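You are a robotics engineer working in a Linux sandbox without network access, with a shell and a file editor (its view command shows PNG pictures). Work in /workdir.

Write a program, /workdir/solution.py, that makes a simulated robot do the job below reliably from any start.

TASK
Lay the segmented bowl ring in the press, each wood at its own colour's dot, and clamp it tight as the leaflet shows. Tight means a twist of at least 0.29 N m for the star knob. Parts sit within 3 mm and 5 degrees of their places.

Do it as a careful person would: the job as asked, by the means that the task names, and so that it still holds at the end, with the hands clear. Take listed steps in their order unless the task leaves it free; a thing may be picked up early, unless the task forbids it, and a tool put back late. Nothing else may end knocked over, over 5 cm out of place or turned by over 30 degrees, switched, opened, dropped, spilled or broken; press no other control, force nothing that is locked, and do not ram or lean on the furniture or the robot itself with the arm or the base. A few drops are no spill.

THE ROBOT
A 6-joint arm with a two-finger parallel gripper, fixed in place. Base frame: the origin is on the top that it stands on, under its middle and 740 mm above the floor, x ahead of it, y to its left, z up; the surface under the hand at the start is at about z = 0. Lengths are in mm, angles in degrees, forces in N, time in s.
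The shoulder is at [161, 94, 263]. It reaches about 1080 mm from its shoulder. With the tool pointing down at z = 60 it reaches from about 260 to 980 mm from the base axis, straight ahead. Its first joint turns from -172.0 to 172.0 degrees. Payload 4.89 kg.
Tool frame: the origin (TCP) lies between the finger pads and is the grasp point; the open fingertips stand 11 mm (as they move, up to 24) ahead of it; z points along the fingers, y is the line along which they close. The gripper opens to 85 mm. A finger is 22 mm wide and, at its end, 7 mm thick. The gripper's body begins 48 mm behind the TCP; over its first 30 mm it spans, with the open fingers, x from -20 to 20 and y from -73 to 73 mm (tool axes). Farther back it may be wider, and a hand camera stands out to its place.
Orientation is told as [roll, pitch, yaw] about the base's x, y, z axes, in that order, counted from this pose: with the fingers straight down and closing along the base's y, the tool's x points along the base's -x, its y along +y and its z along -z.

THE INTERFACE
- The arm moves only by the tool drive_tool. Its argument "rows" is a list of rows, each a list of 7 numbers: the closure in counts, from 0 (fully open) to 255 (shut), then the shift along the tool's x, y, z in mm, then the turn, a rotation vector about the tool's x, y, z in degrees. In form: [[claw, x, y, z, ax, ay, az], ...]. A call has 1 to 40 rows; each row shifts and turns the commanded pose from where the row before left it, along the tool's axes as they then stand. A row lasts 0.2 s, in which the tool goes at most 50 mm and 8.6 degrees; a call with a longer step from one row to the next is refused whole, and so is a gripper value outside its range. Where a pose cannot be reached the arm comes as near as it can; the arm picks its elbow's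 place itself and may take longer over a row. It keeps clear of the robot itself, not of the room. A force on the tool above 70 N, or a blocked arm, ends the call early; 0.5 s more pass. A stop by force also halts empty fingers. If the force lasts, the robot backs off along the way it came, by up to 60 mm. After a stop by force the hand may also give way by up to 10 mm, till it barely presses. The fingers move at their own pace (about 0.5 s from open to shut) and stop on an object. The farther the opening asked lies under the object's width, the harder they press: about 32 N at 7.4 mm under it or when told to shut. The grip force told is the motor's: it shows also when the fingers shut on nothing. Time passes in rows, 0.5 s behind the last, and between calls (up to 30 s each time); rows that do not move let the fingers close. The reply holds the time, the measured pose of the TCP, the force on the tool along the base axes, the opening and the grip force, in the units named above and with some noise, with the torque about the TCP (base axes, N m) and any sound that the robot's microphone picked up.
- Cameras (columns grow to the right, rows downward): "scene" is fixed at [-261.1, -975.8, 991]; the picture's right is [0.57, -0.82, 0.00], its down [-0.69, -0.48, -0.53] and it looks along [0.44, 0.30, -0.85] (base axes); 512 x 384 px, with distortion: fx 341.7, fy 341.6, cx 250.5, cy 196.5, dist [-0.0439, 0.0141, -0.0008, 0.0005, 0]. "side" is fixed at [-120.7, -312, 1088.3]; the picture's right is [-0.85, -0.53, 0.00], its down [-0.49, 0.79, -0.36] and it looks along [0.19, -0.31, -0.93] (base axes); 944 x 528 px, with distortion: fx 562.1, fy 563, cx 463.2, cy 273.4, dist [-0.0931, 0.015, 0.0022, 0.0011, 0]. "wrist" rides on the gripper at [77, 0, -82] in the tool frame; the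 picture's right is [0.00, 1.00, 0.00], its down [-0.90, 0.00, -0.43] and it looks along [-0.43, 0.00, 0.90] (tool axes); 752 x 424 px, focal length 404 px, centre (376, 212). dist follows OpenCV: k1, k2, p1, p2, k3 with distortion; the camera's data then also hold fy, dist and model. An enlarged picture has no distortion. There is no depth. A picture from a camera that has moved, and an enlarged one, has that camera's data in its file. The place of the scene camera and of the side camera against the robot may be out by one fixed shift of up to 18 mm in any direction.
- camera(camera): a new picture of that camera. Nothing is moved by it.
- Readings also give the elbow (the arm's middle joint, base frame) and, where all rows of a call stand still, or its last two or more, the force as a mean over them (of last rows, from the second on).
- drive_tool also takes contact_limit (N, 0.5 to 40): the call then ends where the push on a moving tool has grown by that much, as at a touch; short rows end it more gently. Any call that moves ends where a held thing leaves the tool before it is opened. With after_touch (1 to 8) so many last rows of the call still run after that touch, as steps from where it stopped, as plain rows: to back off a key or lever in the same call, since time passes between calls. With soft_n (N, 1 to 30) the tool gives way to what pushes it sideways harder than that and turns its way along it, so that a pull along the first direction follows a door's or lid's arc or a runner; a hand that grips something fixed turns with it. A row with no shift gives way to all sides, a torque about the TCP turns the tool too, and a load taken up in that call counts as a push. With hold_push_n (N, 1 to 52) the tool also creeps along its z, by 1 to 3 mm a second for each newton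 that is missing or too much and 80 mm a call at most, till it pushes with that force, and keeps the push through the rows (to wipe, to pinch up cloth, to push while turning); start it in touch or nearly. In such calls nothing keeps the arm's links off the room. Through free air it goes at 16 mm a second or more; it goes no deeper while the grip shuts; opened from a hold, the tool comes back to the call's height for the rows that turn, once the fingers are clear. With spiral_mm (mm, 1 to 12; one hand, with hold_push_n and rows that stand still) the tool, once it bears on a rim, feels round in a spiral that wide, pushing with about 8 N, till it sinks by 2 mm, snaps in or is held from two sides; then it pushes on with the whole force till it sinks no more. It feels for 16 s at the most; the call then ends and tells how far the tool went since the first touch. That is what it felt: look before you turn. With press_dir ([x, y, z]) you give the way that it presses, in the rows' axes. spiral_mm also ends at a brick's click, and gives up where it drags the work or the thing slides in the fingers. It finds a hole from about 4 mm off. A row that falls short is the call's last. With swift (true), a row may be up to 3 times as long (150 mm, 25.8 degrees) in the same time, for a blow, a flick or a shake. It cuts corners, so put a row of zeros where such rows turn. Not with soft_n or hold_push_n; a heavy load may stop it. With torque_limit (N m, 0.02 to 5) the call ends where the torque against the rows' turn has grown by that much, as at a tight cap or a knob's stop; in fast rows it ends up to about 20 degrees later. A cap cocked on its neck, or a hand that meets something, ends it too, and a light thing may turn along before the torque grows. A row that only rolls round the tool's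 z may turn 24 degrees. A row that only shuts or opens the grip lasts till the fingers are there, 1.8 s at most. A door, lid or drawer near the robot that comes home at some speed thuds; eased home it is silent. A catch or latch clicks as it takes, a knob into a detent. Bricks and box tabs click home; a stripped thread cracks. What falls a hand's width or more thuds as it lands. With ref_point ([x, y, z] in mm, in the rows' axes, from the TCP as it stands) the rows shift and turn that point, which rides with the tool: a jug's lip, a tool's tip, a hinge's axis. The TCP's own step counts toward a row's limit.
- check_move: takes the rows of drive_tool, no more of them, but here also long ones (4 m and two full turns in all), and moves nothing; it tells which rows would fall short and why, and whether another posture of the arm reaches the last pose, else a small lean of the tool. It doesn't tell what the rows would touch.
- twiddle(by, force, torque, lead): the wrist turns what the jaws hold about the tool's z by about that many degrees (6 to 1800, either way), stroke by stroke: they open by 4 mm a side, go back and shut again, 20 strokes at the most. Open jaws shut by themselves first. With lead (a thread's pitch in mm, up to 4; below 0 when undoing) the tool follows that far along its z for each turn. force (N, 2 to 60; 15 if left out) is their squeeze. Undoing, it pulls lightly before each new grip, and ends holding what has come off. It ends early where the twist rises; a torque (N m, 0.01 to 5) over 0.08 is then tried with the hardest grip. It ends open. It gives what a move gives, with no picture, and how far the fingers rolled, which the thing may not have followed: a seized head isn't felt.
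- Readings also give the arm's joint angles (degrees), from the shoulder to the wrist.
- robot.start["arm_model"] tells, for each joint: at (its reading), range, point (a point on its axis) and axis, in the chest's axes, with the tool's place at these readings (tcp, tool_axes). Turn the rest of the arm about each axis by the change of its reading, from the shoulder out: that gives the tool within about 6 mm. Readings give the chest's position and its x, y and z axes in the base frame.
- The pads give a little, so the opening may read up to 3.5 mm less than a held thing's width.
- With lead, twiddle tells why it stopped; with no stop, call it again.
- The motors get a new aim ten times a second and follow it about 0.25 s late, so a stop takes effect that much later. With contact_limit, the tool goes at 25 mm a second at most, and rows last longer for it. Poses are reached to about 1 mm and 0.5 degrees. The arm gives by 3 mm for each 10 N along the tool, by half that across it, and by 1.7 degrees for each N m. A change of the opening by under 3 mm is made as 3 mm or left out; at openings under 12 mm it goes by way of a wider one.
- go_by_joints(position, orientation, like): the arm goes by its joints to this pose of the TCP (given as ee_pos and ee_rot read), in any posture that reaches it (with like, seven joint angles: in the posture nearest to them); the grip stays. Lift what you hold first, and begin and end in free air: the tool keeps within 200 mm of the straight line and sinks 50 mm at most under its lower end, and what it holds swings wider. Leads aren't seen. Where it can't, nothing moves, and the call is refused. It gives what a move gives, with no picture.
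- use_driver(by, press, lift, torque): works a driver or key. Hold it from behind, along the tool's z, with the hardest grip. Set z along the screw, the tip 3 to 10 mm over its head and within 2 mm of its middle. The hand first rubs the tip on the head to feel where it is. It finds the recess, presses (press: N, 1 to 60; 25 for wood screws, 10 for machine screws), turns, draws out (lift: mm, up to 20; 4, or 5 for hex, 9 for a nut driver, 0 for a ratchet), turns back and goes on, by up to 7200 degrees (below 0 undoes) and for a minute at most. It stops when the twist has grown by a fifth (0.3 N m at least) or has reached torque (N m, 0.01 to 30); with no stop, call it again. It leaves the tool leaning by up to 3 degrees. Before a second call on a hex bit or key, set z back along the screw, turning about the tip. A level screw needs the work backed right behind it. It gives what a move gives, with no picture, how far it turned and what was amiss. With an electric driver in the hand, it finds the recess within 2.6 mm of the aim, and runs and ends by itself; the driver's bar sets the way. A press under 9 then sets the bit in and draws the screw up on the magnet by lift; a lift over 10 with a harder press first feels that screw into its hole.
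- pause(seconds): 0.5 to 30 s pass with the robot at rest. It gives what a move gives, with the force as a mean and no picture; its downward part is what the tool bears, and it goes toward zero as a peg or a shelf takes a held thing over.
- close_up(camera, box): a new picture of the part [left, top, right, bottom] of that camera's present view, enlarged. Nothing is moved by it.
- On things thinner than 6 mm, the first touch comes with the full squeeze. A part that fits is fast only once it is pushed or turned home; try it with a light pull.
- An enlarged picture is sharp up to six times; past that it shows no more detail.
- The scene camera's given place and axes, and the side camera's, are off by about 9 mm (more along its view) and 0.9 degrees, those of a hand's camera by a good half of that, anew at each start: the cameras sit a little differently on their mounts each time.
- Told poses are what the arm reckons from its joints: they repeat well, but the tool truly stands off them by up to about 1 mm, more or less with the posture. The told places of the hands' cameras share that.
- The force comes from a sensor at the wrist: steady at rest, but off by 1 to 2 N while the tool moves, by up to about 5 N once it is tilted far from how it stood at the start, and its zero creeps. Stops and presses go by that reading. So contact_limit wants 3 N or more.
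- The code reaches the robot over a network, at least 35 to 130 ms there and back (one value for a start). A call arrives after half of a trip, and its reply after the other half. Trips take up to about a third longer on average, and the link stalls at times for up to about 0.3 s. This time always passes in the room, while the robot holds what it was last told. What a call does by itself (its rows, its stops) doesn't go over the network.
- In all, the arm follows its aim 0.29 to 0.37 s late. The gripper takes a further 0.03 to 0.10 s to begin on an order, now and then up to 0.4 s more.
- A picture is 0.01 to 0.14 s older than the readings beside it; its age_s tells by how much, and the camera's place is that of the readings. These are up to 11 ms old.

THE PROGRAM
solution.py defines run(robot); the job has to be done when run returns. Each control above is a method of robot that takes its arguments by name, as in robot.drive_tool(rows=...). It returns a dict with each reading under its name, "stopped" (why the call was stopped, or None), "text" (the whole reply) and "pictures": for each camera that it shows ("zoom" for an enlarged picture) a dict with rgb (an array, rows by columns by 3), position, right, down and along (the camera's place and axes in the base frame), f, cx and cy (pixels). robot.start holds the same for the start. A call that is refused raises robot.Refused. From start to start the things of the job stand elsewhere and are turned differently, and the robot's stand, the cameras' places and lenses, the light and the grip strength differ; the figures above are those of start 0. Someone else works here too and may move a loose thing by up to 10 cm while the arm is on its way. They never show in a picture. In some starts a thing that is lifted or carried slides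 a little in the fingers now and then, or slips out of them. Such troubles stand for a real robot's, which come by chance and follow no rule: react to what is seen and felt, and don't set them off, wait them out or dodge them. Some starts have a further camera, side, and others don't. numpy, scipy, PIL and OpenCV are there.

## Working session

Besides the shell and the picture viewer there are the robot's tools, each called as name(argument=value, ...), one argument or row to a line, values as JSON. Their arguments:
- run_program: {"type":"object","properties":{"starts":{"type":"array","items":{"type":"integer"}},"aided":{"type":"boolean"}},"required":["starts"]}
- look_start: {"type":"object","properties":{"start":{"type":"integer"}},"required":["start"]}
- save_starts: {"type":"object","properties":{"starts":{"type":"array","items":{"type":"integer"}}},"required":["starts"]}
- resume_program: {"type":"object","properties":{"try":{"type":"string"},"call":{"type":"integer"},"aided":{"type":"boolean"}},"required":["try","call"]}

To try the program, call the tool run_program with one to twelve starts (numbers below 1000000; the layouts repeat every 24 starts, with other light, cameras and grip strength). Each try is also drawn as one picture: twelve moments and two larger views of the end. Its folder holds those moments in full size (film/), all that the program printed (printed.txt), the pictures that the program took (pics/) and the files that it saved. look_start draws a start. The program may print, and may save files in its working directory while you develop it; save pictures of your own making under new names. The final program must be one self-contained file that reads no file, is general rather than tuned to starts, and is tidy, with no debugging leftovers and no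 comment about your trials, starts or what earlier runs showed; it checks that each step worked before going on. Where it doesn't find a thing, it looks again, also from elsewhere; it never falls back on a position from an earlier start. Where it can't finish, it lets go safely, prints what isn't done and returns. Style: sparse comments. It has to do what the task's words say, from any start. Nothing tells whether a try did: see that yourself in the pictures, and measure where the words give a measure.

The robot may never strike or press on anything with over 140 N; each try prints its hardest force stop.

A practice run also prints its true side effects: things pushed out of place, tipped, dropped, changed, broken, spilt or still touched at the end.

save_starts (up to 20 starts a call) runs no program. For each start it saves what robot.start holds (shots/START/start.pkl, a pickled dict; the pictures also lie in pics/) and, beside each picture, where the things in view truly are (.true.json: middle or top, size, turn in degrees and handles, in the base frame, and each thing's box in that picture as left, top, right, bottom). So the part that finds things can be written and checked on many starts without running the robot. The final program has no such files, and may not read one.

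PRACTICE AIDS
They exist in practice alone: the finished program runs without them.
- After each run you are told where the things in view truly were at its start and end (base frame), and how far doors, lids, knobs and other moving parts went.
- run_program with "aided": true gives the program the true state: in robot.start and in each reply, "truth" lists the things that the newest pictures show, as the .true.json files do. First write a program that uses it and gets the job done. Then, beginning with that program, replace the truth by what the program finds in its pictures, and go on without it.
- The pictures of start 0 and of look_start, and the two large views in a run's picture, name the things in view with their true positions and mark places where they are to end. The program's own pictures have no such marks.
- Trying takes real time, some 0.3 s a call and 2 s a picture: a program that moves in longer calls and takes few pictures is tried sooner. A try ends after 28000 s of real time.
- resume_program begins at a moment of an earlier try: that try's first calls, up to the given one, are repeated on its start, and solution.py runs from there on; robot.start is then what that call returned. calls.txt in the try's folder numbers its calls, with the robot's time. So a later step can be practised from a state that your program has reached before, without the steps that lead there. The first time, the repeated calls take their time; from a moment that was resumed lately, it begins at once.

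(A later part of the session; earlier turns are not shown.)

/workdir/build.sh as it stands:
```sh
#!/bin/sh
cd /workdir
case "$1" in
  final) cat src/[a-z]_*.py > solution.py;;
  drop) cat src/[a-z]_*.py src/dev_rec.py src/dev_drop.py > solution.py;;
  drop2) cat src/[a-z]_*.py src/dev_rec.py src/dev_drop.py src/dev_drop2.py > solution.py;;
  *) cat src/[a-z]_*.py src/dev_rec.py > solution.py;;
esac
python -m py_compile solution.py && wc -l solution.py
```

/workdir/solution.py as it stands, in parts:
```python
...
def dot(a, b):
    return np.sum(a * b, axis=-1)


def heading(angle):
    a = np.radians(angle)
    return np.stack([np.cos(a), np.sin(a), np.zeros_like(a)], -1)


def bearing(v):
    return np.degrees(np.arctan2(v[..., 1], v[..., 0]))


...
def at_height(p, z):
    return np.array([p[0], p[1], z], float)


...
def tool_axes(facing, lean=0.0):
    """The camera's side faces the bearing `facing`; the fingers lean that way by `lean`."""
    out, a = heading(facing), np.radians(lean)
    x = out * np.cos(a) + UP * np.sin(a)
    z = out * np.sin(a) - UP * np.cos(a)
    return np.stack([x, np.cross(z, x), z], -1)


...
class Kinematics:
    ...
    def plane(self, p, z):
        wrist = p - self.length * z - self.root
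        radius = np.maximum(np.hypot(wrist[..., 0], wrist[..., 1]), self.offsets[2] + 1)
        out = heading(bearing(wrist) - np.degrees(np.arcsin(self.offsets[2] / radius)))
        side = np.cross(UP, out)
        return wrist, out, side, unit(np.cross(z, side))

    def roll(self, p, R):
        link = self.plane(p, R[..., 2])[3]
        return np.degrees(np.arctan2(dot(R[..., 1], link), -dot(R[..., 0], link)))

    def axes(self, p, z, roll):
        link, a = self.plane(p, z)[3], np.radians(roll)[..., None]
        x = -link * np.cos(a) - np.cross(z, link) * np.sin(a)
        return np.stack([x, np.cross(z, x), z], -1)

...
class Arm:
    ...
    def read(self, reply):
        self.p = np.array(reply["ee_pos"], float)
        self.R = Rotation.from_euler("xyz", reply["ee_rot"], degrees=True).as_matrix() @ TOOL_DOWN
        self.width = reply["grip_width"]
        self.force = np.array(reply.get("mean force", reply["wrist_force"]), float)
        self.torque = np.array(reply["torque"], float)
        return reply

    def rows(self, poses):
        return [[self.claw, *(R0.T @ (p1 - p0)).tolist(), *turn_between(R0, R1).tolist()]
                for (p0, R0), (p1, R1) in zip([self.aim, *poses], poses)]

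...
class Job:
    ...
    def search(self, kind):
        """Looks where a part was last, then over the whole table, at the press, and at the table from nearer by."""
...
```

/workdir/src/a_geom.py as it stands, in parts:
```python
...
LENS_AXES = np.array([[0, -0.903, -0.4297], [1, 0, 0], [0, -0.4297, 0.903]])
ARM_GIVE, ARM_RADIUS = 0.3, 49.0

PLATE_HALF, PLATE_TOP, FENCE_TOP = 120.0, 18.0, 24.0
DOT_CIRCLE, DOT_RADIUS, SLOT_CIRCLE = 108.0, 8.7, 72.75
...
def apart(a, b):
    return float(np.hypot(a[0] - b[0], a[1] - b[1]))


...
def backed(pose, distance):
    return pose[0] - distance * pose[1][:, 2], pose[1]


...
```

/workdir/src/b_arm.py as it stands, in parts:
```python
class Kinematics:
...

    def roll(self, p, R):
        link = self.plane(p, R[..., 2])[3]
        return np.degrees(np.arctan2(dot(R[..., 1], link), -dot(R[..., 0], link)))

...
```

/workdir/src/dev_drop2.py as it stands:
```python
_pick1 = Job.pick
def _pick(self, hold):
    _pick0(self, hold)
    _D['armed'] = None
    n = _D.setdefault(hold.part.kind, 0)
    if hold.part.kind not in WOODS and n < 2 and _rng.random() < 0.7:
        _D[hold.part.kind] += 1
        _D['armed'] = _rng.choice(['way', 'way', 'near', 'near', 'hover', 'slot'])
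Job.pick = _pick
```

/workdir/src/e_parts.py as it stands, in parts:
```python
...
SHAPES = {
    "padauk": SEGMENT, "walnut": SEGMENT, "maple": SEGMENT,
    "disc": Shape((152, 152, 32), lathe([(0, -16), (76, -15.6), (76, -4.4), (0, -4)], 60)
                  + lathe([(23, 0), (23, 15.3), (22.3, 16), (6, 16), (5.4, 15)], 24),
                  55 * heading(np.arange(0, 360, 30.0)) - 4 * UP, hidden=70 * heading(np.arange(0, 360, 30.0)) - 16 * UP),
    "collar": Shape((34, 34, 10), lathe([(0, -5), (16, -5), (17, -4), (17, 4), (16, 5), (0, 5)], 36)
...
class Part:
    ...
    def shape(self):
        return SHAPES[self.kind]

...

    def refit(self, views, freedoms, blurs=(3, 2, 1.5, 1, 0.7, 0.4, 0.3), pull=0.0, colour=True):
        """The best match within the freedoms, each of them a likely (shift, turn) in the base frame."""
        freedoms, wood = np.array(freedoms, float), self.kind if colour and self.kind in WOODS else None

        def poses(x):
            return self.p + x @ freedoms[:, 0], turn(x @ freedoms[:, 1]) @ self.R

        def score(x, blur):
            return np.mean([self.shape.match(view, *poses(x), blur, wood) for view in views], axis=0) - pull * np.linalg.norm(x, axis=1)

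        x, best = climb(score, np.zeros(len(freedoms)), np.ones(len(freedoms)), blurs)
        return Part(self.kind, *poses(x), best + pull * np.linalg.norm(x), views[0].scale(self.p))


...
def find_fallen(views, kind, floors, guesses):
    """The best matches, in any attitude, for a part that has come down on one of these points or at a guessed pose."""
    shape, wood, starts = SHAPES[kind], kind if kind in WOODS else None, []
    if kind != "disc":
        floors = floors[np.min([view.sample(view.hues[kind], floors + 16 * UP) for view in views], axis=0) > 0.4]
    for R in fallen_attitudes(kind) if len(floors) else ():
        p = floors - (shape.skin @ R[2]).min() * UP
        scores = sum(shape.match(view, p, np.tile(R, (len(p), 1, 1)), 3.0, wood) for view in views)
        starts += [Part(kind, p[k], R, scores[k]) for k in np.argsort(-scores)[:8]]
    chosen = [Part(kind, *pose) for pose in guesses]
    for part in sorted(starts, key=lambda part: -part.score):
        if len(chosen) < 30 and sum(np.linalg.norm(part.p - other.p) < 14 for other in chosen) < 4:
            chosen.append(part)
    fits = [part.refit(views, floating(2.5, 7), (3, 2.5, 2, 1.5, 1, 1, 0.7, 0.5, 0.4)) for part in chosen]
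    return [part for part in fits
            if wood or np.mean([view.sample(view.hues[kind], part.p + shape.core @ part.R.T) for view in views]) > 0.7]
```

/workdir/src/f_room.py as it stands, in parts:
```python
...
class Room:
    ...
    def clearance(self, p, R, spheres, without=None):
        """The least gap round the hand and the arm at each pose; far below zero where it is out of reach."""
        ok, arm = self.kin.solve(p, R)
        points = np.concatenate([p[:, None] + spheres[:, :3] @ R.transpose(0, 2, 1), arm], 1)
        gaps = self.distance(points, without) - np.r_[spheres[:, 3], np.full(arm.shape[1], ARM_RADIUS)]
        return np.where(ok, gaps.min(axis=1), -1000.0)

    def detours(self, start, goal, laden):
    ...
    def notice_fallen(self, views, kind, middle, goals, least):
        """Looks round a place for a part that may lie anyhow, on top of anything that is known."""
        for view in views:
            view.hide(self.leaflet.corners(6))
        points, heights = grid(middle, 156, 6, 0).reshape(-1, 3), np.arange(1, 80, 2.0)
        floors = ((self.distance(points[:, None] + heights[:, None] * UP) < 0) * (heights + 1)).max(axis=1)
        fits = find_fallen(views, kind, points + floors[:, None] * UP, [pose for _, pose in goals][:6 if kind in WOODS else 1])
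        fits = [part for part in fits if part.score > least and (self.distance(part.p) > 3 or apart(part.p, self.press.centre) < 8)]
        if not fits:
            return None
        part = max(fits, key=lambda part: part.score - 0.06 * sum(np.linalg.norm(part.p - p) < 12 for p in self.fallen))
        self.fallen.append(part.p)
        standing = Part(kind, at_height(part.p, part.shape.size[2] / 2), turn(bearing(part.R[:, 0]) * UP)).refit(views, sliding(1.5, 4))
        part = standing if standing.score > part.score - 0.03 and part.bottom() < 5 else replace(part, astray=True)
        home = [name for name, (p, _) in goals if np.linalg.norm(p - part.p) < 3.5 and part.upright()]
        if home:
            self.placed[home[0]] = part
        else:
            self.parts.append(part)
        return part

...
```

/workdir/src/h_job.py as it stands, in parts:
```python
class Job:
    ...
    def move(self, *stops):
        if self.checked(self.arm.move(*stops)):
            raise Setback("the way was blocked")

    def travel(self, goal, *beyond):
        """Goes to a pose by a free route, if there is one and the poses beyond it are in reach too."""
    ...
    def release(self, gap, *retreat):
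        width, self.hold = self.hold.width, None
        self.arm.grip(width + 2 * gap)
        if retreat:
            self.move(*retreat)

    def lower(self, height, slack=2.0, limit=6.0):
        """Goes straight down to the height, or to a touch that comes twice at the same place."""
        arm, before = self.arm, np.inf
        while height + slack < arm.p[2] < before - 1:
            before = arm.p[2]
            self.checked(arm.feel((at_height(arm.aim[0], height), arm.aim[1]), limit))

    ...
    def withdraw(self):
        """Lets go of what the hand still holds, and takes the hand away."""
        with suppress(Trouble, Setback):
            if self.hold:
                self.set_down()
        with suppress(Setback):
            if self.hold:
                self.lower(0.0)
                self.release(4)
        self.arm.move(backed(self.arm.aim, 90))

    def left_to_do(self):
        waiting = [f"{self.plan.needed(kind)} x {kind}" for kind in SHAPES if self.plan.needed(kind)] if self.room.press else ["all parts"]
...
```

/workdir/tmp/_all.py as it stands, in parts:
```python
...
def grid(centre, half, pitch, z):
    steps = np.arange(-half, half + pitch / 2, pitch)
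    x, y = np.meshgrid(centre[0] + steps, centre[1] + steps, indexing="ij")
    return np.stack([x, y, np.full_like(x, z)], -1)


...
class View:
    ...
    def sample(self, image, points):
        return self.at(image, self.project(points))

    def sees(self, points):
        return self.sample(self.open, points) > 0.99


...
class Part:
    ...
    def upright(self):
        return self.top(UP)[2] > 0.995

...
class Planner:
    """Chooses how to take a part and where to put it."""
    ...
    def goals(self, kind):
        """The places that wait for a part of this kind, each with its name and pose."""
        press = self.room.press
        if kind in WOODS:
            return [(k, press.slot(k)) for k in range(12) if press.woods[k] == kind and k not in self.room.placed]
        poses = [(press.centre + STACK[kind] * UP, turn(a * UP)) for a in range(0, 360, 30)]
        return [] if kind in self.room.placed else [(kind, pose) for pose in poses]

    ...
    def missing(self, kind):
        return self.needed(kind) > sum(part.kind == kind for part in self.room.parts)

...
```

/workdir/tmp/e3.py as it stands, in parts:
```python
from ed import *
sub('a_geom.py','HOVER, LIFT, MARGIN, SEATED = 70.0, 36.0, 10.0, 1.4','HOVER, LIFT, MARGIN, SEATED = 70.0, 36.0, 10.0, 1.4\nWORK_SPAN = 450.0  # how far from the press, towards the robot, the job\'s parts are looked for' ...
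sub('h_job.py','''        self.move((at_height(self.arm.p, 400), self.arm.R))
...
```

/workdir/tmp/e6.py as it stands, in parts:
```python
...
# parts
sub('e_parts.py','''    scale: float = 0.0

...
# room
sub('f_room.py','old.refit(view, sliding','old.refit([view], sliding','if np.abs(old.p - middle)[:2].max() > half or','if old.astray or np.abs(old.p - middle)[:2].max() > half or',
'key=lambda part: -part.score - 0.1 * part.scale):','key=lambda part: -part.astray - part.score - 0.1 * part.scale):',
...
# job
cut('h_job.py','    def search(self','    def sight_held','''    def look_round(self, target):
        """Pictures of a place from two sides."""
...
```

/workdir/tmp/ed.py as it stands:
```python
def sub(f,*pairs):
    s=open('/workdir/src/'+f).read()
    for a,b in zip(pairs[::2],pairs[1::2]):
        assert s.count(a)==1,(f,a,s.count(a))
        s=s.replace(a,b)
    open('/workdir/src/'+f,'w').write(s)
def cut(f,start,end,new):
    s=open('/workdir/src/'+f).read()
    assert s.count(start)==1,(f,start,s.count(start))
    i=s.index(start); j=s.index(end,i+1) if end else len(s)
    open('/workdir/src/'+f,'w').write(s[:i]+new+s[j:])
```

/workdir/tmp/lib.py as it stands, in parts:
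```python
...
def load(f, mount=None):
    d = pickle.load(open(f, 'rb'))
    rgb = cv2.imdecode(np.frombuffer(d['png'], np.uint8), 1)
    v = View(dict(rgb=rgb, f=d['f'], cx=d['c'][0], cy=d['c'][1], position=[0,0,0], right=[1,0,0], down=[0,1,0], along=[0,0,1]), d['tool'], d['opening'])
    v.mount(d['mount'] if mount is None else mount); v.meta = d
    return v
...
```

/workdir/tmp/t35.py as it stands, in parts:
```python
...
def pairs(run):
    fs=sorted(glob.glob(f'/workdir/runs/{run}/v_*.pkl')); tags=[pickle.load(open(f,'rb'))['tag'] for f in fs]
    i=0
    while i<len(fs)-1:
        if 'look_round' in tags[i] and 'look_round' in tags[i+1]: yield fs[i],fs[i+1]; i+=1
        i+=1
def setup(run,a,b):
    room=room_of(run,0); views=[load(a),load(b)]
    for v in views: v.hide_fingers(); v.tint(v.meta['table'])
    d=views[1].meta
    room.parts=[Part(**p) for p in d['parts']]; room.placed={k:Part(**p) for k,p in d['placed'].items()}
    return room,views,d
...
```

```bash
cd /workdir; grep -n "check_move" runs/025_start71/log.txt | awk -F'[][ ]' '$2>393 && $2<432' | cut -c1-200; python - <<'E'
import pickle, numpy as np
for r in ('025_start71','025_start72','025_start81','024_start62'):
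    k=pickle.load(open(f'runs/{r}/known.pkl','rb')); print(r,k['chest'],np.round(k['model']['point'][0],1),np.round(k['model']['point'][1],1), k['press']['centre'].round())
E
cat > src/dev_probe.py <<'E'


import pickle
def run(robot):
    job = Job(robot); arm = job.arm; kin = arm.kin
    job.rise()
    out = []
    import re
    for sign in (-1, 1):
      for lean in (0, 25):
        for r in (300, 380, 460, 540, 620, 720, 820):
            for z in (20, 90, 200, 400):
                if lean and (sign > 0 or z in (90, 400)): continue
                if sign > 0 and (z != 90): continue
                def pose(a):
                    p = at_height(kin.root + r * heading(a), z)
                    return p, tool_axes(a, lean)
                angles = sign * np.arange(70, 140.1, 2.0)
                poses = [pose(sign * 35), *map(pose, angles)]
                t = robot.check_move(rows=arm.rows(poses))['text']
                m = re.search(r'fall short: row (\d+)', t)
                k = int(m.group(1)) - 1 if m else None
                why = re.search(r'\(row \d+: ([^;]*)', t)
                if k is not None:
                    p, R = poses[k]
                    wrist, o, side, link = kin.plane(p, R[:, 2])
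                    inner = wrist - kin.knuckle * link
                    rr, h = dot(inner, o), inner[2]; span = np.hypot(rr, h)
                    rise = np.degrees(np.arctan2(h, rr) + np.arccos(np.clip((kin.upper**2 + span**2 - kin.fore**2) / (2 * kin.upper * span), -1, 1)))
                    print(sign, lean, r, z, 'row', k, 'j1 %.0f rise %.0f' % (bearing(o), rise), p.round(), why.group(1)[12:40])
                    out.append((p, R, poses[k - 1], why.group(1)))
                else: print(sign, lean, r, z, 'free')
    pickle.dump((out, robot.start['arm_model'], robot.start['chest position']), open('probe.pkl', 'wb'))
E
cat src/[a-z]_*.py src/dev_probe.py > solution.py
```

```text
340:[394 657s] check_move would fall short: row 6 (row 6: the arm would meet the robot's body; short by 61.0 mm and 0.0 degrees; no clear posture reaches the last pose from here; it does with the tool
341:[395 657s] check_move would fall short: row 8 (row 8: the arm would meet the robot's body; short by 60.0 mm and 0.0 degrees; no clear posture reaches the last pose from here; it does with the tool
342:[396 657s] check_move would fall short: row 7 (row 7: the arm would meet the robot's body; short by 61.0 mm and 0.0 degrees; no clear posture reaches the last pose from here; it does with the tool
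343:[397 657s] check_move would fall short: row 6 (row 6: the arm would meet the robot's body; short by 61.0 mm and 0.0 degrees; no clear posture reaches the last pose from here; it does with the tool
344:[398 657s] check_move would fall short: row 8 (row 8: the arm would meet the robot's body; short by 61.0 mm and 0.0 degrees; no clear posture reaches the last pose from here; it does with the tool
345:[399 657s] check_move would fall short: row 7 (row 7: the arm would meet the robot's body; short by 61.0 mm and 0.0 degrees; no clear posture reaches the last pose from here; it does with the tool
346:[400 657s] check_move would fall short: row 6 (row 6: the arm would meet the robot's body; short by 60.0 mm and 0.0 degrees; no clear posture reaches the last pose from here; it does with the tool
347:[401 657s] check_move would fall short: row 8 (row 8: the arm would meet the robot's body; short by 61.0 mm and 0.0 degrees; no clear posture reaches the last pose from here; it does with the tool
348:[402 657s] check_move would fall short: row 7 (row 7: the arm would meet the robot's body; short by 61.0 mm and 0.0 degrees; no clear posture reaches the last pose from here; it does with the tool
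349:[403 657s] check_move would fall short: row 6 (row 6: the arm would meet the robot's body; short by 61.0 mm and 0.0 degrees; no clear posture reaches the last pose from here; it does with the tool
350:[404 657s] check_move would fall short: row 8 (row 8: the arm would meet the robot's body; short by 61.0 mm and 0.0 degrees; no clear posture reaches the last pose from here; it does with the tool
351:[405 657s] check_move would fall short: row 7 (row 7: the arm would meet the robot's body; short by 61.0 mm and 0.0 degrees; no clear posture reaches the last pose from here; it does with the tool
352:[406 657s] check_move would fall short: row 6 (row 6: the arm would meet the robot's body; short by 61.0 mm and 0.0 degrees; no clear posture reaches the last pose from here; it does with the tool
353:[407 657s] check_move would fall short: row 8 (row 8: the arm would meet the robot's body; short by 61.0 mm and 0.0 degrees; no clear posture reaches the last pose from here; it does with the tool
354:[408 657s] check_move would fall short: row 7 (row 7: the arm would meet the robot's body; short by 61.0 mm and 0.0 degrees; no clear posture reaches the last pose from here; it does with the tool
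025_start71 [-0.0, -0.0, 263.1] [60.  0.  0.] [179.9 -68.3   0. ] [ 250. -541.    0.]
025_start72 [-0.0, -0.1, 262.9] [60.  0.  0.] [197.7  -9.3   0. ] [ 250. -540.    0.]
025_start81 [0.0, 0.1, 263.0] [60.  0.  0.] [187.7  52.2   0. ] [ 630. -206.    1.]
024_start62 [-0.2, -0.1, 263.1] [60.  0.  0.] [ 93.9 133.8   0. ] [ 595. -240.   -1.]
```

run_program(
  starts=[71],
  aided=true,
)

```text
start 71: the program ran to its end; ended at 7 s after 52 calls; force stops 0; side effects: none; picture: runs/026_start71/film.png
truly, at the start (base frame, mm): maple segment middle [206.0, -771.0, 11.0], turned -15.0 degrees; walnut segment middle [-33.0, -679.0, 11.0], turned 52.0 degrees; maple segment middle [357.0, -834.0, 11.0], turned 146.0 degrees; padauk segment middle [382.0, -690.0, 11.0], turned 73.0 degrees; maple segment middle [317.0, -714.0, 11.0], turned -2.0 degrees; walnut segment middle [285.0, -964.0, 11.0], turned 6.0 degrees; maple segment middle [280.0, -786.0, 11.0], turned 13.0 degrees; padauk segment middle [7.0, -610.0, 11.0], turned -59.0 degrees; maple segment middle [147.0, -706.0, 11.0], turned 46.0 degrees; walnut segment middle [138.0, -778.0, 11.0], turned -120.0 degrees; maple segment middle [194.0, -986.0, 11.0], turned 118.0 degrees; padauk segment middle [279.0, -872.0, 11.0], turned -6.0 degrees; pressure disc middle [275.0, -205.0, 16.0], turned -13.0 degrees; steel collar middle [170.0, -364.0, 5.0], turned -131.0 degrees; star knob middle [15.0, -441.0, 12.0], turned 21.0 degrees
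truly, at the end (base frame, mm): maple segment middle [206.0, -771.0, 11.0], turned -15.0 degrees; walnut segment middle [-33.0, -679.0, 11.0], turned 52.0 degrees; maple segment middle [357.0, -834.0, 11.0], turned 146.0 degrees; padauk segment middle [382.0, -690.0, 11.0], turned 73.0 degrees; maple segment middle [317.0, -714.0, 11.0], turned -2.0 degrees; walnut segment middle [285.0, -964.0, 11.0], turned 6.0 degrees; maple segment middle [280.0, -786.0, 11.0], turned 13.0 degrees; padauk segment middle [7.0, -610.0, 11.0], turned -59.0 degrees; maple segment middle [147.0, -706.0, 11.0], turned 46.0 degrees; walnut segment middle [138.0, -778.0, 11.0], turned -120.0 degrees; maple segment middle [194.0, -986.0, 11.0], turned 118.0 degrees; padauk segment middle [279.0, -872.0, 11.0], turned -6.0 degrees; pressure disc middle [275.0, -205.0, 16.0], turned -13.0 degrees; steel collar middle [170.0, -364.0, 5.0], turned -131.0 degrees; star knob middle [15.0, -441.0, 12.0], turned 21.0 degrees
t the shoulder
-1 0 620 90 row 0 j1 -47 rise 56 [ 568. -356.   90.] ts end (1 is at the shoulder
-1 0 620 200 row 0 j1 -47 rise 66 [ 568. -356.  200.] ts end (1 is at the shoulder
-1 0 620 400 row 0 j1 -47 rise 74 [ 568. -356.  400.] ts end (1 is at the shoulder
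-1 0 720 20 row 0 j1 -46 rise 40 [ 650. -413.   20.] ts end (1 is at the shoulder
-1 0 720 90 row 0 j1 -46 rise 46 [ 650. -413.   90.] ts end (1 is at the shoulder
-1 0 720 200 row 0 j1 -46 rise 54 [ 650. -413.  200.] ts end (1 is at the shoulder
-1 0 720 400 row 0 j1 -46 rise 60 [ 650. -413.  400.] ts end (1 is at the shoulder
-1 0 820 20 row 0 j1 -44 rise 28 [ 732. -470.   20.] ts end (1 is at the shoulder
-1 0 820 90 row 0 j1 -44 rise 34 [ 732. -470.   90.] ts end (1 is at the shoulder
-1 0 820 200 row 0 j1 -44 rise 40 [ 732. -470.  200.] ts end (1 is at the shoulder
-1 0 820 400 row 0 j1 -44 rise 38 [ 732. -470.  400.] ts end (1 is at the shoulder
-1 25 300 20 row 0 j1 -78 rise 12 [ 306. -172.   20.] ts end (1 is at the shoulder
-1 25 300 200 row 0 j1 -78 rise 134 [ 306. -172.  200.] ts end (1 is at the shoulder
-1 25 380 20 row 0 j1 -64 rise 45 [ 371. -218.   20.] ts end (1 is at the shoulder
-1 25 380 200 row 0 j1 -64 rise 105 [ 371. -218.  200.] ts end (1 is at the shoulder
-1 25 460 20 row 0 j1 -57 rise 50 [ 437. -264.   20.] ts end (1 is at the shoulder
-1 25 460 200 row 0 j1 -57 rise 90 [ 437. -264.  200.] ts end (1 is at the shoulder
-1 25 540 20 row 0 j1 -53 rise 50 [ 502. -310.   20.] ts end (1 is at the shoulder
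-1 25 540 200 row 0 j1 -53 rise 80 [ 502. -310.  200.] ts end (1 is at the shoulder
-1 25 620 20 row 0 j1 -50 rise 47 [ 568. -356.   20.] ts end (1 is at the shoulder
-1 25 620 200 row 0 j1 -50 rise 71 [ 568. -356.  200.] ts end (1 is at the shoulder
-1 25 720 20 row 0 j1 -48 rise 41 [ 650. -413.   20.] ts end (1 is at the shoulder
-1 25 720 200 row 0 j1 -48 rise 60 [ 650. -413.  200.] ts end (1 is at the shoulder
-1 25 820 20 row 0 j1 -46 rise 33 [ 732. -470.   20.] ts end (1 is at the shoulder
-1 25 820 200 row 0 j1 -46 rise 49 [ 732. -470.  200.] ts end (1 is at the shoulder
1 0 300 90 row 0 j1 8 rise 89 [306. 172.  90.] d meet the robot's body
1 0 380 90 row 0 j1 14 rise 80 [371. 218.  90.] d meet the robot's body
1 0 460 90 free
1 0 540 90 free
1 0 620 90 row 35 j1 126 rise 56 [-401.  415.   90.] d meet the robot's body
1 0 720 90 row 34 j1 125 rise 46 [-458.  500.   90.] d meet the robot's body
1 0 820 90 row 33 j1 125 rise 34 [-510.  590.   90.] d meet the robot's body
```

```bash
cd /workdir; python - <<'E'
s=open('src/dev_probe.py').read()
s=s.replace("return p, tool_axes(a, lean)","return p, kin.axes(p, tool_axes(a, lean)[:, 2], np.array(roll))")
s=s.replace("    import re\n","    import re\n    roll = float(kin.roll(*arm.aim)); f = open('probe.txt', 'w')\n")
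s=s.replace("why.group(1)[12:40])","why.group(1)[12:40], file=f, flush=True)").replace("z, 'free')","z, 'free', file=f, flush=True)")
s=s.replace("poses = [pose(sign * 35), *map(pose, angles)]","poses = [pose(-35), pose(sign * 35), *map(pose, angles)]").replace("np.arange(70, 140.1, 2.0)","np.arange(70, 140.1, 2.0)")
open('src/dev_probe.py','w').write(s)
E
cat src/[a-z]_*.py src/dev_probe.py > solution.py
```

```text
(no output)
```

run_program(
  starts=[71],
  aided=true,
)

```text
start 71: the program ran to its end; ended at 7 s after 52 calls; force stops 0; side effects: none; picture: runs/027_start71/film.png
truly, at the start (base frame, mm): maple segment middle [206.0, -771.0, 11.0], turned -15.0 degrees; walnut segment middle [-33.0, -679.0, 11.0], turned 52.0 degrees; maple segment middle [357.0, -834.0, 11.0], turned 146.0 degrees; padauk segment middle [382.0, -690.0, 11.0], turned 73.0 degrees; maple segment middle [317.0, -714.0, 11.0], turned -2.0 degrees; walnut segment middle [285.0, -964.0, 11.0], turned 6.0 degrees; maple segment middle [280.0, -786.0, 11.0], turned 13.0 degrees; padauk segment middle [7.0, -610.0, 11.0], turned -59.0 degrees; maple segment middle [147.0, -706.0, 11.0], turned 46.0 degrees; walnut segment middle [138.0, -778.0, 11.0], turned -120.0 degrees; maple segment middle [194.0, -986.0, 11.0], turned 118.0 degrees; padauk segment middle [279.0, -872.0, 11.0], turned -6.0 degrees; pressure disc middle [275.0, -205.0, 16.0], turned -13.0 degrees; steel collar middle [170.0, -364.0, 5.0], turned -131.0 degrees; star knob middle [15.0, -441.0, 12.0], turned 21.0 degrees
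truly, at the end (base frame, mm): maple segment middle [206.0, -771.0, 11.0], turned -15.0 degrees; walnut segment middle [-33.0, -679.0, 11.0], turned 52.0 degrees; maple segment middle [357.0, -834.0, 11.0], turned 146.0 degrees; padauk segment middle [382.0, -690.0, 11.0], turned 73.0 degrees; maple segment middle [317.0, -714.0, 11.0], turned -2.0 degrees; walnut segment middle [285.0, -964.0, 11.0], turned 6.0 degrees; maple segment middle [280.0, -786.0, 11.0], turned 13.0 degrees; padauk segment middle [7.0, -610.0, 11.0], turned -59.0 degrees; maple segment middle [147.0, -706.0, 11.0], turned 46.0 degrees; walnut segment middle [138.0, -778.0, 11.0], turned -120.0 degrees; maple segment middle [194.0, -986.0, 11.0], turned 118.0 degrees; padauk segment middle [279.0, -872.0, 11.0], turned -6.0 degrees; pressure disc middle [275.0, -205.0, 16.0], turned -13.0 degrees; steel collar middle [170.0, -364.0, 5.0], turned -131.0 degrees; star knob middle [15.0, -441.0, 12.0], turned 21.0 degrees
```

```bash
cd /workdir; cat runs/027_start71/probe.txt | cut -c1-90
```

```text
-1 0 300 20 row 2 j1 -97 rise 67 [ 163. -282.   20.] d meet the robot's body
-1 0 300 90 row 11 j1 -115 rise 89 [  70. -300.   90.] d meet the robot's body
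-1 0 300 200 row 11 j1 -115 rise 112 [  70. -300.  200.] d meet the robot's body
-1 0 300 400 row 10 j1 -113 rise 122 [  81. -299.  400.] d meet the robot's body
-1 0 380 20 row 12 j1 -111 rise 65 [  60. -380.   20.] d meet the robot's body
-1 0 380 90 row 11 j1 -109 rise 80 [  73. -380.   90.] d meet the robot's body
-1 0 380 200 row 11 j1 -109 rise 97 [  73. -380.  200.] d meet the robot's body
-1 0 380 400 row 11 j1 -109 rise 109 [  73. -380.  400.] d meet the robot's body
-1 0 460 20 row 14 j1 -111 rise 60 [  28. -459.   20.] d meet the robot's body
-1 0 460 90 row 15 j1 -113 rise 71 [  12. -457.   90.] d meet the robot's body
-1 0 460 200 row 17 j1 -117 rise 85 [ -20. -453.  200.] d meet the robot's body
-1 0 460 400 row 16 j1 -115 rise 97 [  -4. -456.  400.] d meet the robot's body
-1 0 540 20 row 17 j1 -114 rise 55 [ -34. -532.   20.] d meet the robot's body
-1 0 540 90 row 15 j1 -110 rise 64 [   4. -537.   90.] d meet the robot's body
-1 0 540 200 row 17 j1 -114 rise 75 [ -34. -532.  200.] d meet the robot's body
-1 0 540 400 row 18 j1 -116 rise 85 [ -52. -528.  400.] d meet the robot's body
-1 0 620 20 row 21 j1 -120 rise 49 [-132. -590.   20.] d meet the robot's body
-1 0 620 90 row 18 j1 -114 rise 56 [ -69. -606.   90.] d meet the robot's body
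-1 0 620 200 row 16 j1 -110 rise 66 [ -26. -614.  200.] d meet the robot's body
-1 0 620 400 row 17 j1 -112 rise 74 [ -48. -611.  400.] d meet the robot's body
-1 0 720 20 row 37 j1 -151 rise 40 [-492. -463.   20.] d meet the robot's body
-1 0 720 90 row 22 j1 -121 rise 46 [-186. -677.   90.] d meet the robot's body
-1 0 720 200 row 19 j1 -115 rise 54 [-114. -699.  200.] d meet the robot's body
-1 0 720 400 row 18 j1 -113 rise 60 [ -90. -704.  400.] d meet the robot's body
-1 0 820 20 free
-1 0 820 90 free
-1 0 820 200 free
-1 0 820 400 free
-1 25 300 20 row 0 j1 -78 rise 12 [ 306. -172.   20.] d meet the robot's body
-1 25 300 200 row 0 j1 -78 rise 134 [ 306. -172.  200.] d meet the robot's body
-1 25 380 20 row 2 j1 -99 rise 45 [ 190. -357.   20.] d meet the robot's body
-1 25 380 200 row 12 j1 -119 rise 105 [  60. -380.  200.] d meet the robot's body
-1 25 460 20 row 11 j1 -110 rise 50 [  76. -460.   20.] d meet the robot's body
-1 25 460 200 row 10 j1 -108 rise 90 [  92. -459.  200.] d meet the robot's body
-1 25 540 20 row 18 j1 -120 rise 50 [ -52. -528.   20.] d meet the robot's body
-1 25 540 200 row 16 j1 -116 rise 80 [ -15. -535.  200.] d meet the robot's body
-1 25 620 20 row 21 j1 -123 rise 47 [-132. -590.   20.] d meet the robot's body
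-1 25 620 200 row 15 j1 -111 rise 71 [  -5. -617.  200.] d meet the robot's body
-1 25 720 20 row 36 j1 -151 rise 41 [-475. -482.   20.] d meet the robot's body
-1 25 720 200 row 17 j1 -113 rise 60 [ -65. -709.  200.] d meet the robot's body
-1 25 820 20 row 37 j1 -151 rise 33 [-568. -527.   20.] d meet the robot's body
-1 25 820 200 row 21 j1 -119 rise 49 [-193. -780.  200.] d meet the robot's body
1 0 300 90 row 1 j1 8 rise 89 [306. 172.  90.] d meet the robot's body
1 0 380 90 free
1 0 460 90 free
1 0 540 90 row 37 j1 126 rise 64 [-354.  347.   90.] d meet the robot's body
1 0 620 90 row 36 j1 126 rise 56 [-401.  415.   90.] d meet the robot's body
1 0 720 90 row 35 j1 125 rise 46 [-458.  500.   90.] d meet the robot's body
1 0 820 90 row 34 j1 125 rise 34 [-510.  590.   90.] d meet the robot's body
```

```bash
cd /workdir/tmp; python - <<'E'
from ed import *
sub('a_geom.py','ARM_GIVE, ARM_RADIUS = 0.3, 49.0\n','ARM_GIVE, ARM_RADIUS = 0.3, 49.0\nSWING_LIMIT = 117.0  # of the first joint; the arm meets the robot\'s body up to 10 degrees sooner\n')
sub('b_arm.py','''    def roll(self, p, R):
''','''    def swing(self, p, R):
        return bearing(self.plane(p, R[..., 2])[1])

    def roll(self, p, R):
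''')
sub('f_room.py','''        return np.where(ok, gaps.min(axis=1), -1000.0)
''','''        return np.where(ok, np.minimum(gaps.min(axis=1), SWING_LIMIT - np.abs(self.kin.swing(p, R))), -1000.0)
''','''        points, heights = grid(middle, 156, 6, 0).reshape(-1, 3), np.arange(1, 80, 2.0)
''','''        points, heights = grid(middle, 156, 6, 0).reshape(-1, 3), np.arange(1, 80, 2.0)
        points = points[np.linalg.norm(points - self.press.centre, axis=1) > SHAPES[kind].size[0] / 2 - 5]
''')
sub('e_parts.py','''    return [part for part in fits
            if wood or np.mean([view.sample(view.hues[kind], part.p + shape.core @ part.R.T) for view in views]) > 0.7]
''','''    return [part for part in fits if wood or part.has_its_hue(views)]
''','''    def refit(self, views''','''    def has_its_hue(self, views):
        core = self.p + self.shape.core @ self.R.T
        hues = np.concatenate([view.sample(view.hues[self.kind], core)[view.sees(core)] for view in views])
        return len(hues) >= len(core) / 2 and hues.mean() > 0.7

    def refit(self, views''')
sub('h_job.py','''        with suppress(Setback):
            if self.hold:
                self.lower(0.0)
                self.release(4)
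        self.arm.move(backed(self.arm.aim, 90))
''','''        with suppress(Setback):
            if self.hold:
                self.lower(0.0)
                self.release(4)
        with suppress(Setback):
            any(self.travel(way(self.arm.aim, distance)) for distance in (90, 40) for way in (backed, raised))
''')
E
cat > t39.py <<'E'
from t35 import *
for run in sys.argv[1:]:
  for a,b in pairs(run):
    room,views,d=setup(run,a,b); plan=Planner(room)
    for kind in ('disc','collar','knob'):
        if not plan.missing(kind) or len(room.placed)<12+['disc','collar','knob'].index(kind): continue
        mid=d['lost'] if d['lost'] is not None and apart(views[0].p,d['lost'])<apart(views[0].p,room.press.centre) else room.press.centre
        t=time.time(); p=room.notice_fallen(views,kind,mid,plan.goals(kind),0.42)
        tr=[t_ for t_ in (views[0].meta['truth'] or [])+(d['truth'] or []) if t_['name'][:3]=={'disc':'pre','collar':'ste','knob':'sta'}[kind] and 'leaf' not in t_['name']]
        print(run,a[-7:-4],kind,p and (p.p, round(p.score,2),p.astray, round(float(np.degrees(np.arccos(p.R[2,2]))))),tr and (tr[0]['centre'],tr[0]['tilt']),round(time.time()-t),flush=True)
E
python t39.py 025_start72 025_start71 025_start73 025_start74 025_start81
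```

```text
025_start72 055 disc (array([ 276.91, -398.84,   38.42]), np.float64(0.65), True, 18) ([277.0, -399.0, 38.0], 18) 19
025_start72 061 disc (array([ 276.99, -398.76,   38.41]), np.float64(0.49), True, 18) ([277.0, -399.0, 38.0], 18) 24
025_start71 055 disc (array([ 275.03, -207.03,   16.  ]), np.float64(0.71), False, 0) ([275.0, -207.0, 16.0], 0) 24
025_start71 064 collar (array([ 330.1 , -578.64,   30.42]), np.float64(0.64), True, 70) ([250.0, -540.0, 77.0], 0) 15
025_start71 070 collar (array([ 335.55, -569.9 ,   27.37]), np.float64(0.65), True, 68) ([250.0, -540.0, 77.0], 0) 14
025_start71 077 knob (array([   0.3 , -418.49,   22.82]), np.float64(0.67), True, 86) ([5.0, -427.0, 25.0], 90) 13
025_start73 056 disc None ([325.0, -246.0, 25.0], 7) 21
025_start73 058 disc (array([ 380.57, -221.1 ,   16.  ]), np.float64(0.76), False, 0) ([381.0, -221.0, 16.0], 0) 28
025_start73 067 collar (array([ 300.05, -440.61,   78.05]), np.float64(0.65), True, 0) ([300.0, -440.0, 77.0], 0) 17
025_start73 074 knob (array([  81.33, -306.84,   12.  ]), np.float64(0.72), False, 0) ([81.0, -307.0, 12.0], 0) 20
025_start73 077 knob (array([  71.47, -419.15,   12.  ]), np.float64(0.73), False, 0) ([72.0, -419.0, 12.0], 0) 18
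025_start74 070 disc (array([ 250.4 , -590.36,   56.47]), np.float64(0.65), True, 0) ([250.0, -590.0, 56.0], 0) 26
025_start74 078 knob (array([ 250.09, -590.27,  102.9 ]), np.float64(0.77), True, 0) ([250.0, -590.0, 103.0], 0) 16
025_start81 055 collar (array([ 634.64, -144.53,   57.01]), np.float64(0.64), True, 2) ([634.0, -144.0, 57.0], 0) 14
025_start81 061 collar (array([526.29, -46.31,   5.  ]), np.float64(0.57), False, 0) ([525.0, -46.0, 5.0], 0) 10
025_start81 068 knob None ([-1006.0, -1011.0, -715.0], 90) 14
025_start81 074 knob None ([-1030.0, -1016.0, -715.0], 90) 15
```

```bash
cd /workdir/tmp; python - <<'E'
from ed import *
sub('f_room.py','''        part = max(fits, key=lambda part: part.score - 0.06 * sum(np.linalg.norm(part.p - p) < 12 for p in self.fallen))
''','''
        def homes(part):
            return [name for name, (p, _) in goals if np.linalg.norm(p - part.p) < 3.5 and part.upright()]

        def merit(part):
            return part.score + 0.05 * bool(homes(part)) - 0.06 * sum(np.linalg.norm(part.p - p) < 12 for p in self.fallen)

        part = max(fits, key=merit)
''','''        home = [name for name, (p, _) in goals if np.linalg.norm(p - part.p) < 3.5 and part.upright()]
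        if home:
            self.placed[home[0]] = part
''','''        if homes(part):
            self.placed[homes(part)[0]] = part
''')
E
cat t20.py | head -60; cd ..; ./build.sh
```

```text
from lib import *
KIND={'map':'maple','wal':'walnut','pad':'padauk','pre':'disc','ste':'collar','sta':'knob'}
L=pickle.load(open('layouts.pkl','rb'))
W=pickle.load(open('worlds.pkl','rb'))
def world(s, jitter=None):
    st=pickle.load(open(f'/workdir/shots/{s}/start.pkl','rb')); kin=Kinematics(st); c,things=L[s]
    c,yaw,lp,lR=W[s]; c=np.array([round(c[0]/50)*50,round((c[1]+40)/50)*50-40,0.]) if not yaw else c
    press=Press.__new__(Press); press.centre=c; press.yaw=yaw; press.woods=['padauk','maple','walnut','maple']*3
    room=Room(kin); room.press=press
    lf=Leaflet.__new__(Leaflet); lf.R=lR; lf.p=lp; lf.ahead=heading(yaw)
    room.leaflet=lf
    for t in things:
        k=KIND.get(t['name'][:3])
        if k and 'leaflet' not in t['name']: room.parts.append(Part(k,np.array(t['centre']),turn(t['yaw']*UP),0.7,2))
    known=np.concatenate([press.corners(), lf.corners(0)[:2], *(p.outline() for p in room.parts)])
    room.area=cv2.convexHull(known[:,:2].astype(np.float32))
    return room
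def dry(room):
    plan=Planner(room); kin=room.kin; p=room.press.centre+300*UP; now=(p,kin.axes(p,-UP,np.array(0.))); out=[]
    def go(goal,sph,laden):
        nonlocal now
        t=time.time(); r=next(room.routes(now,goal,sph,laden),None); t=time.time()-t
        if r is None: out.append('NOROUTE'); 
        elif t>1.5: out.append(f'({t:.0f}s)')
        if r is not None and laden and hold.part.kind in WOODS and max(s[0][2] for s in r)>125: out.append('^')
        now=goal
    for n in range(40):
        kind=next((k for k in SHAPES if plan.goals(k)),None)
        if not kind: break
        if not any(p.kind==kind for p in room.parts): room.placed[plan.goals(kind)[0][0]]=Part(kind,*plan.goals(kind)[0][1]); out.append('-'); continue
        t=time.time(); hold=next(plan.holds(kind,now),None); t=time.time()-t
        if hold is None: out.append('NOHOLD '+kind+str([p.p for p in room.parts if p.kind==kind])); room.parts.remove(next(p for p in room.parts if p.kind==kind)); continue
        if t>1.5: out.append(f'[{t:.0f}s]')
        go(backed(hold.pose,HOVER),hand_spheres(hold.opening),False); now=raised(hold.pose,LIFT); room.parts.remove(hold.part)
        if hold.direct:
            name,pose=plan.best_goal(hold,plan.goals(kind))[1]
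            depth=SEG_HEIGHT if kind in WOODS else ROD_TOP-Part(kind,*pose).bottom()
            go(raised(hold.tool_for(*pose),depth+13),hold.spheres(),True); room.placed[name]=Part(kind,*pose); now=raised(now,25); out.append(kind[0]+("'" if hold.opening-hold.width<10 else ''))
        else:
            pose,part=next(plan.rests(hold,now),(None,None))
            if pose is None: out.append('NOREST'); continue
            go(raised(pose,LIFT+10),hold.spheres(),True); room.parts.append(part.part); now=backed(pose,HOVER)
            out.append(f"{kind[0].upper()}{np.degrees(np.arccos(min(1,-hold.pose[1][2,2]))):.0f}/{hold.width:.0f}")
    return out
if __name__=='__main__':
  for s in map(int,sys.argv[1:]):
    t=time.time(); print(s,' '.join(dry(world(s))),f'{time.time()-t:.0f}s',flush=True)
1623 solution.py
```

```bash
cd /workdir/tmp; (python t20.py 0 1 2 3 4 5 6 7 8 9 10 11 > o1.txt 2>&1 &) ; python t20.py 12 13 14 15 16 17 18 19 20 21 22 23 > o2.txt 2>&1; sleep 20; cat o1.txt o2.txt
```

```text
0 p p P22/24 p w w w m m m m m M42/44 m d c K12/50 k 5s
1 p p p w w W12/24 w m m m m M12/24 m M42/45 m d c K12/50 k 6s
2 p p P22/24 p w W22/24 w W22/44 w m m m m m M12/24 m d c k 5s
3 p p P12/24 p w w W0/24 w m m m ^ m M22/24 m M32/45 m d c k 6s
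4 p p P32/24 p w w W32/24 w m m m m m M32/24 ^ m d c k 4s
5 p p P12/24 p w w W12/24 w m m m m m M22/44 m d c K12/50 k 6s
6 p p p w w W12/24 w m m m m m M22/24 m d C12/34 c k 5s
7 p p p w w W12/24 w m m m m m M12/44 m d c K12/50 k 5s
8 ^ p p P12/24 p w w w m m m m m m d c k 6s
9 p p p w w W42/44 w m m m m m M32/24 m d c k 4s
10 p p p w w w m m m m m m d C22/34 c k 3s
11 p p P0/44 p w w W32/33 w m m m m m M22/24 m d c K12/50 k 4s
12 p p p w w w m m m m m m d c k 4s
13 p p p w w w m m m m m (4s) ^ M22/33 m d C12/34 c K22/50 k 9s
14 p p p w W22/24 w W12/44 w m m m m m M12/24 ^ m D12/46 d c k 5s
15 p p P22/24 p w w W12/44 w m m m m m M42/44 m d c k 5s
16 p p P22/24 p w w W22/24 w m m m m M12/24 m M22/33 m d c k 5s
17 p p p w w w m m m m m m d C12/34 c K32/50 k 6s
18 p p P42/24 p w w W12/24 w m m m m m' M24/44 m d c k 6s
19 p p p' w w W22/24 w m m m m M22/24 m M0/44 m d c k 6s
20 p p P42/44 p w w W42/24 w m m m M12/24 m M12/24 m M22/24 m d c k 5s
21 p p P12/24 p w W12/24 w W22/24 w m m m m m M42/44 m d c k 4s
22 p p P12/24 p w w w m m m m m M22/24 m d c K12/50 k 4s
23 p p ^ p w w W22/24 w m m m m m M22/44 m D12/46 d c k 5s
```

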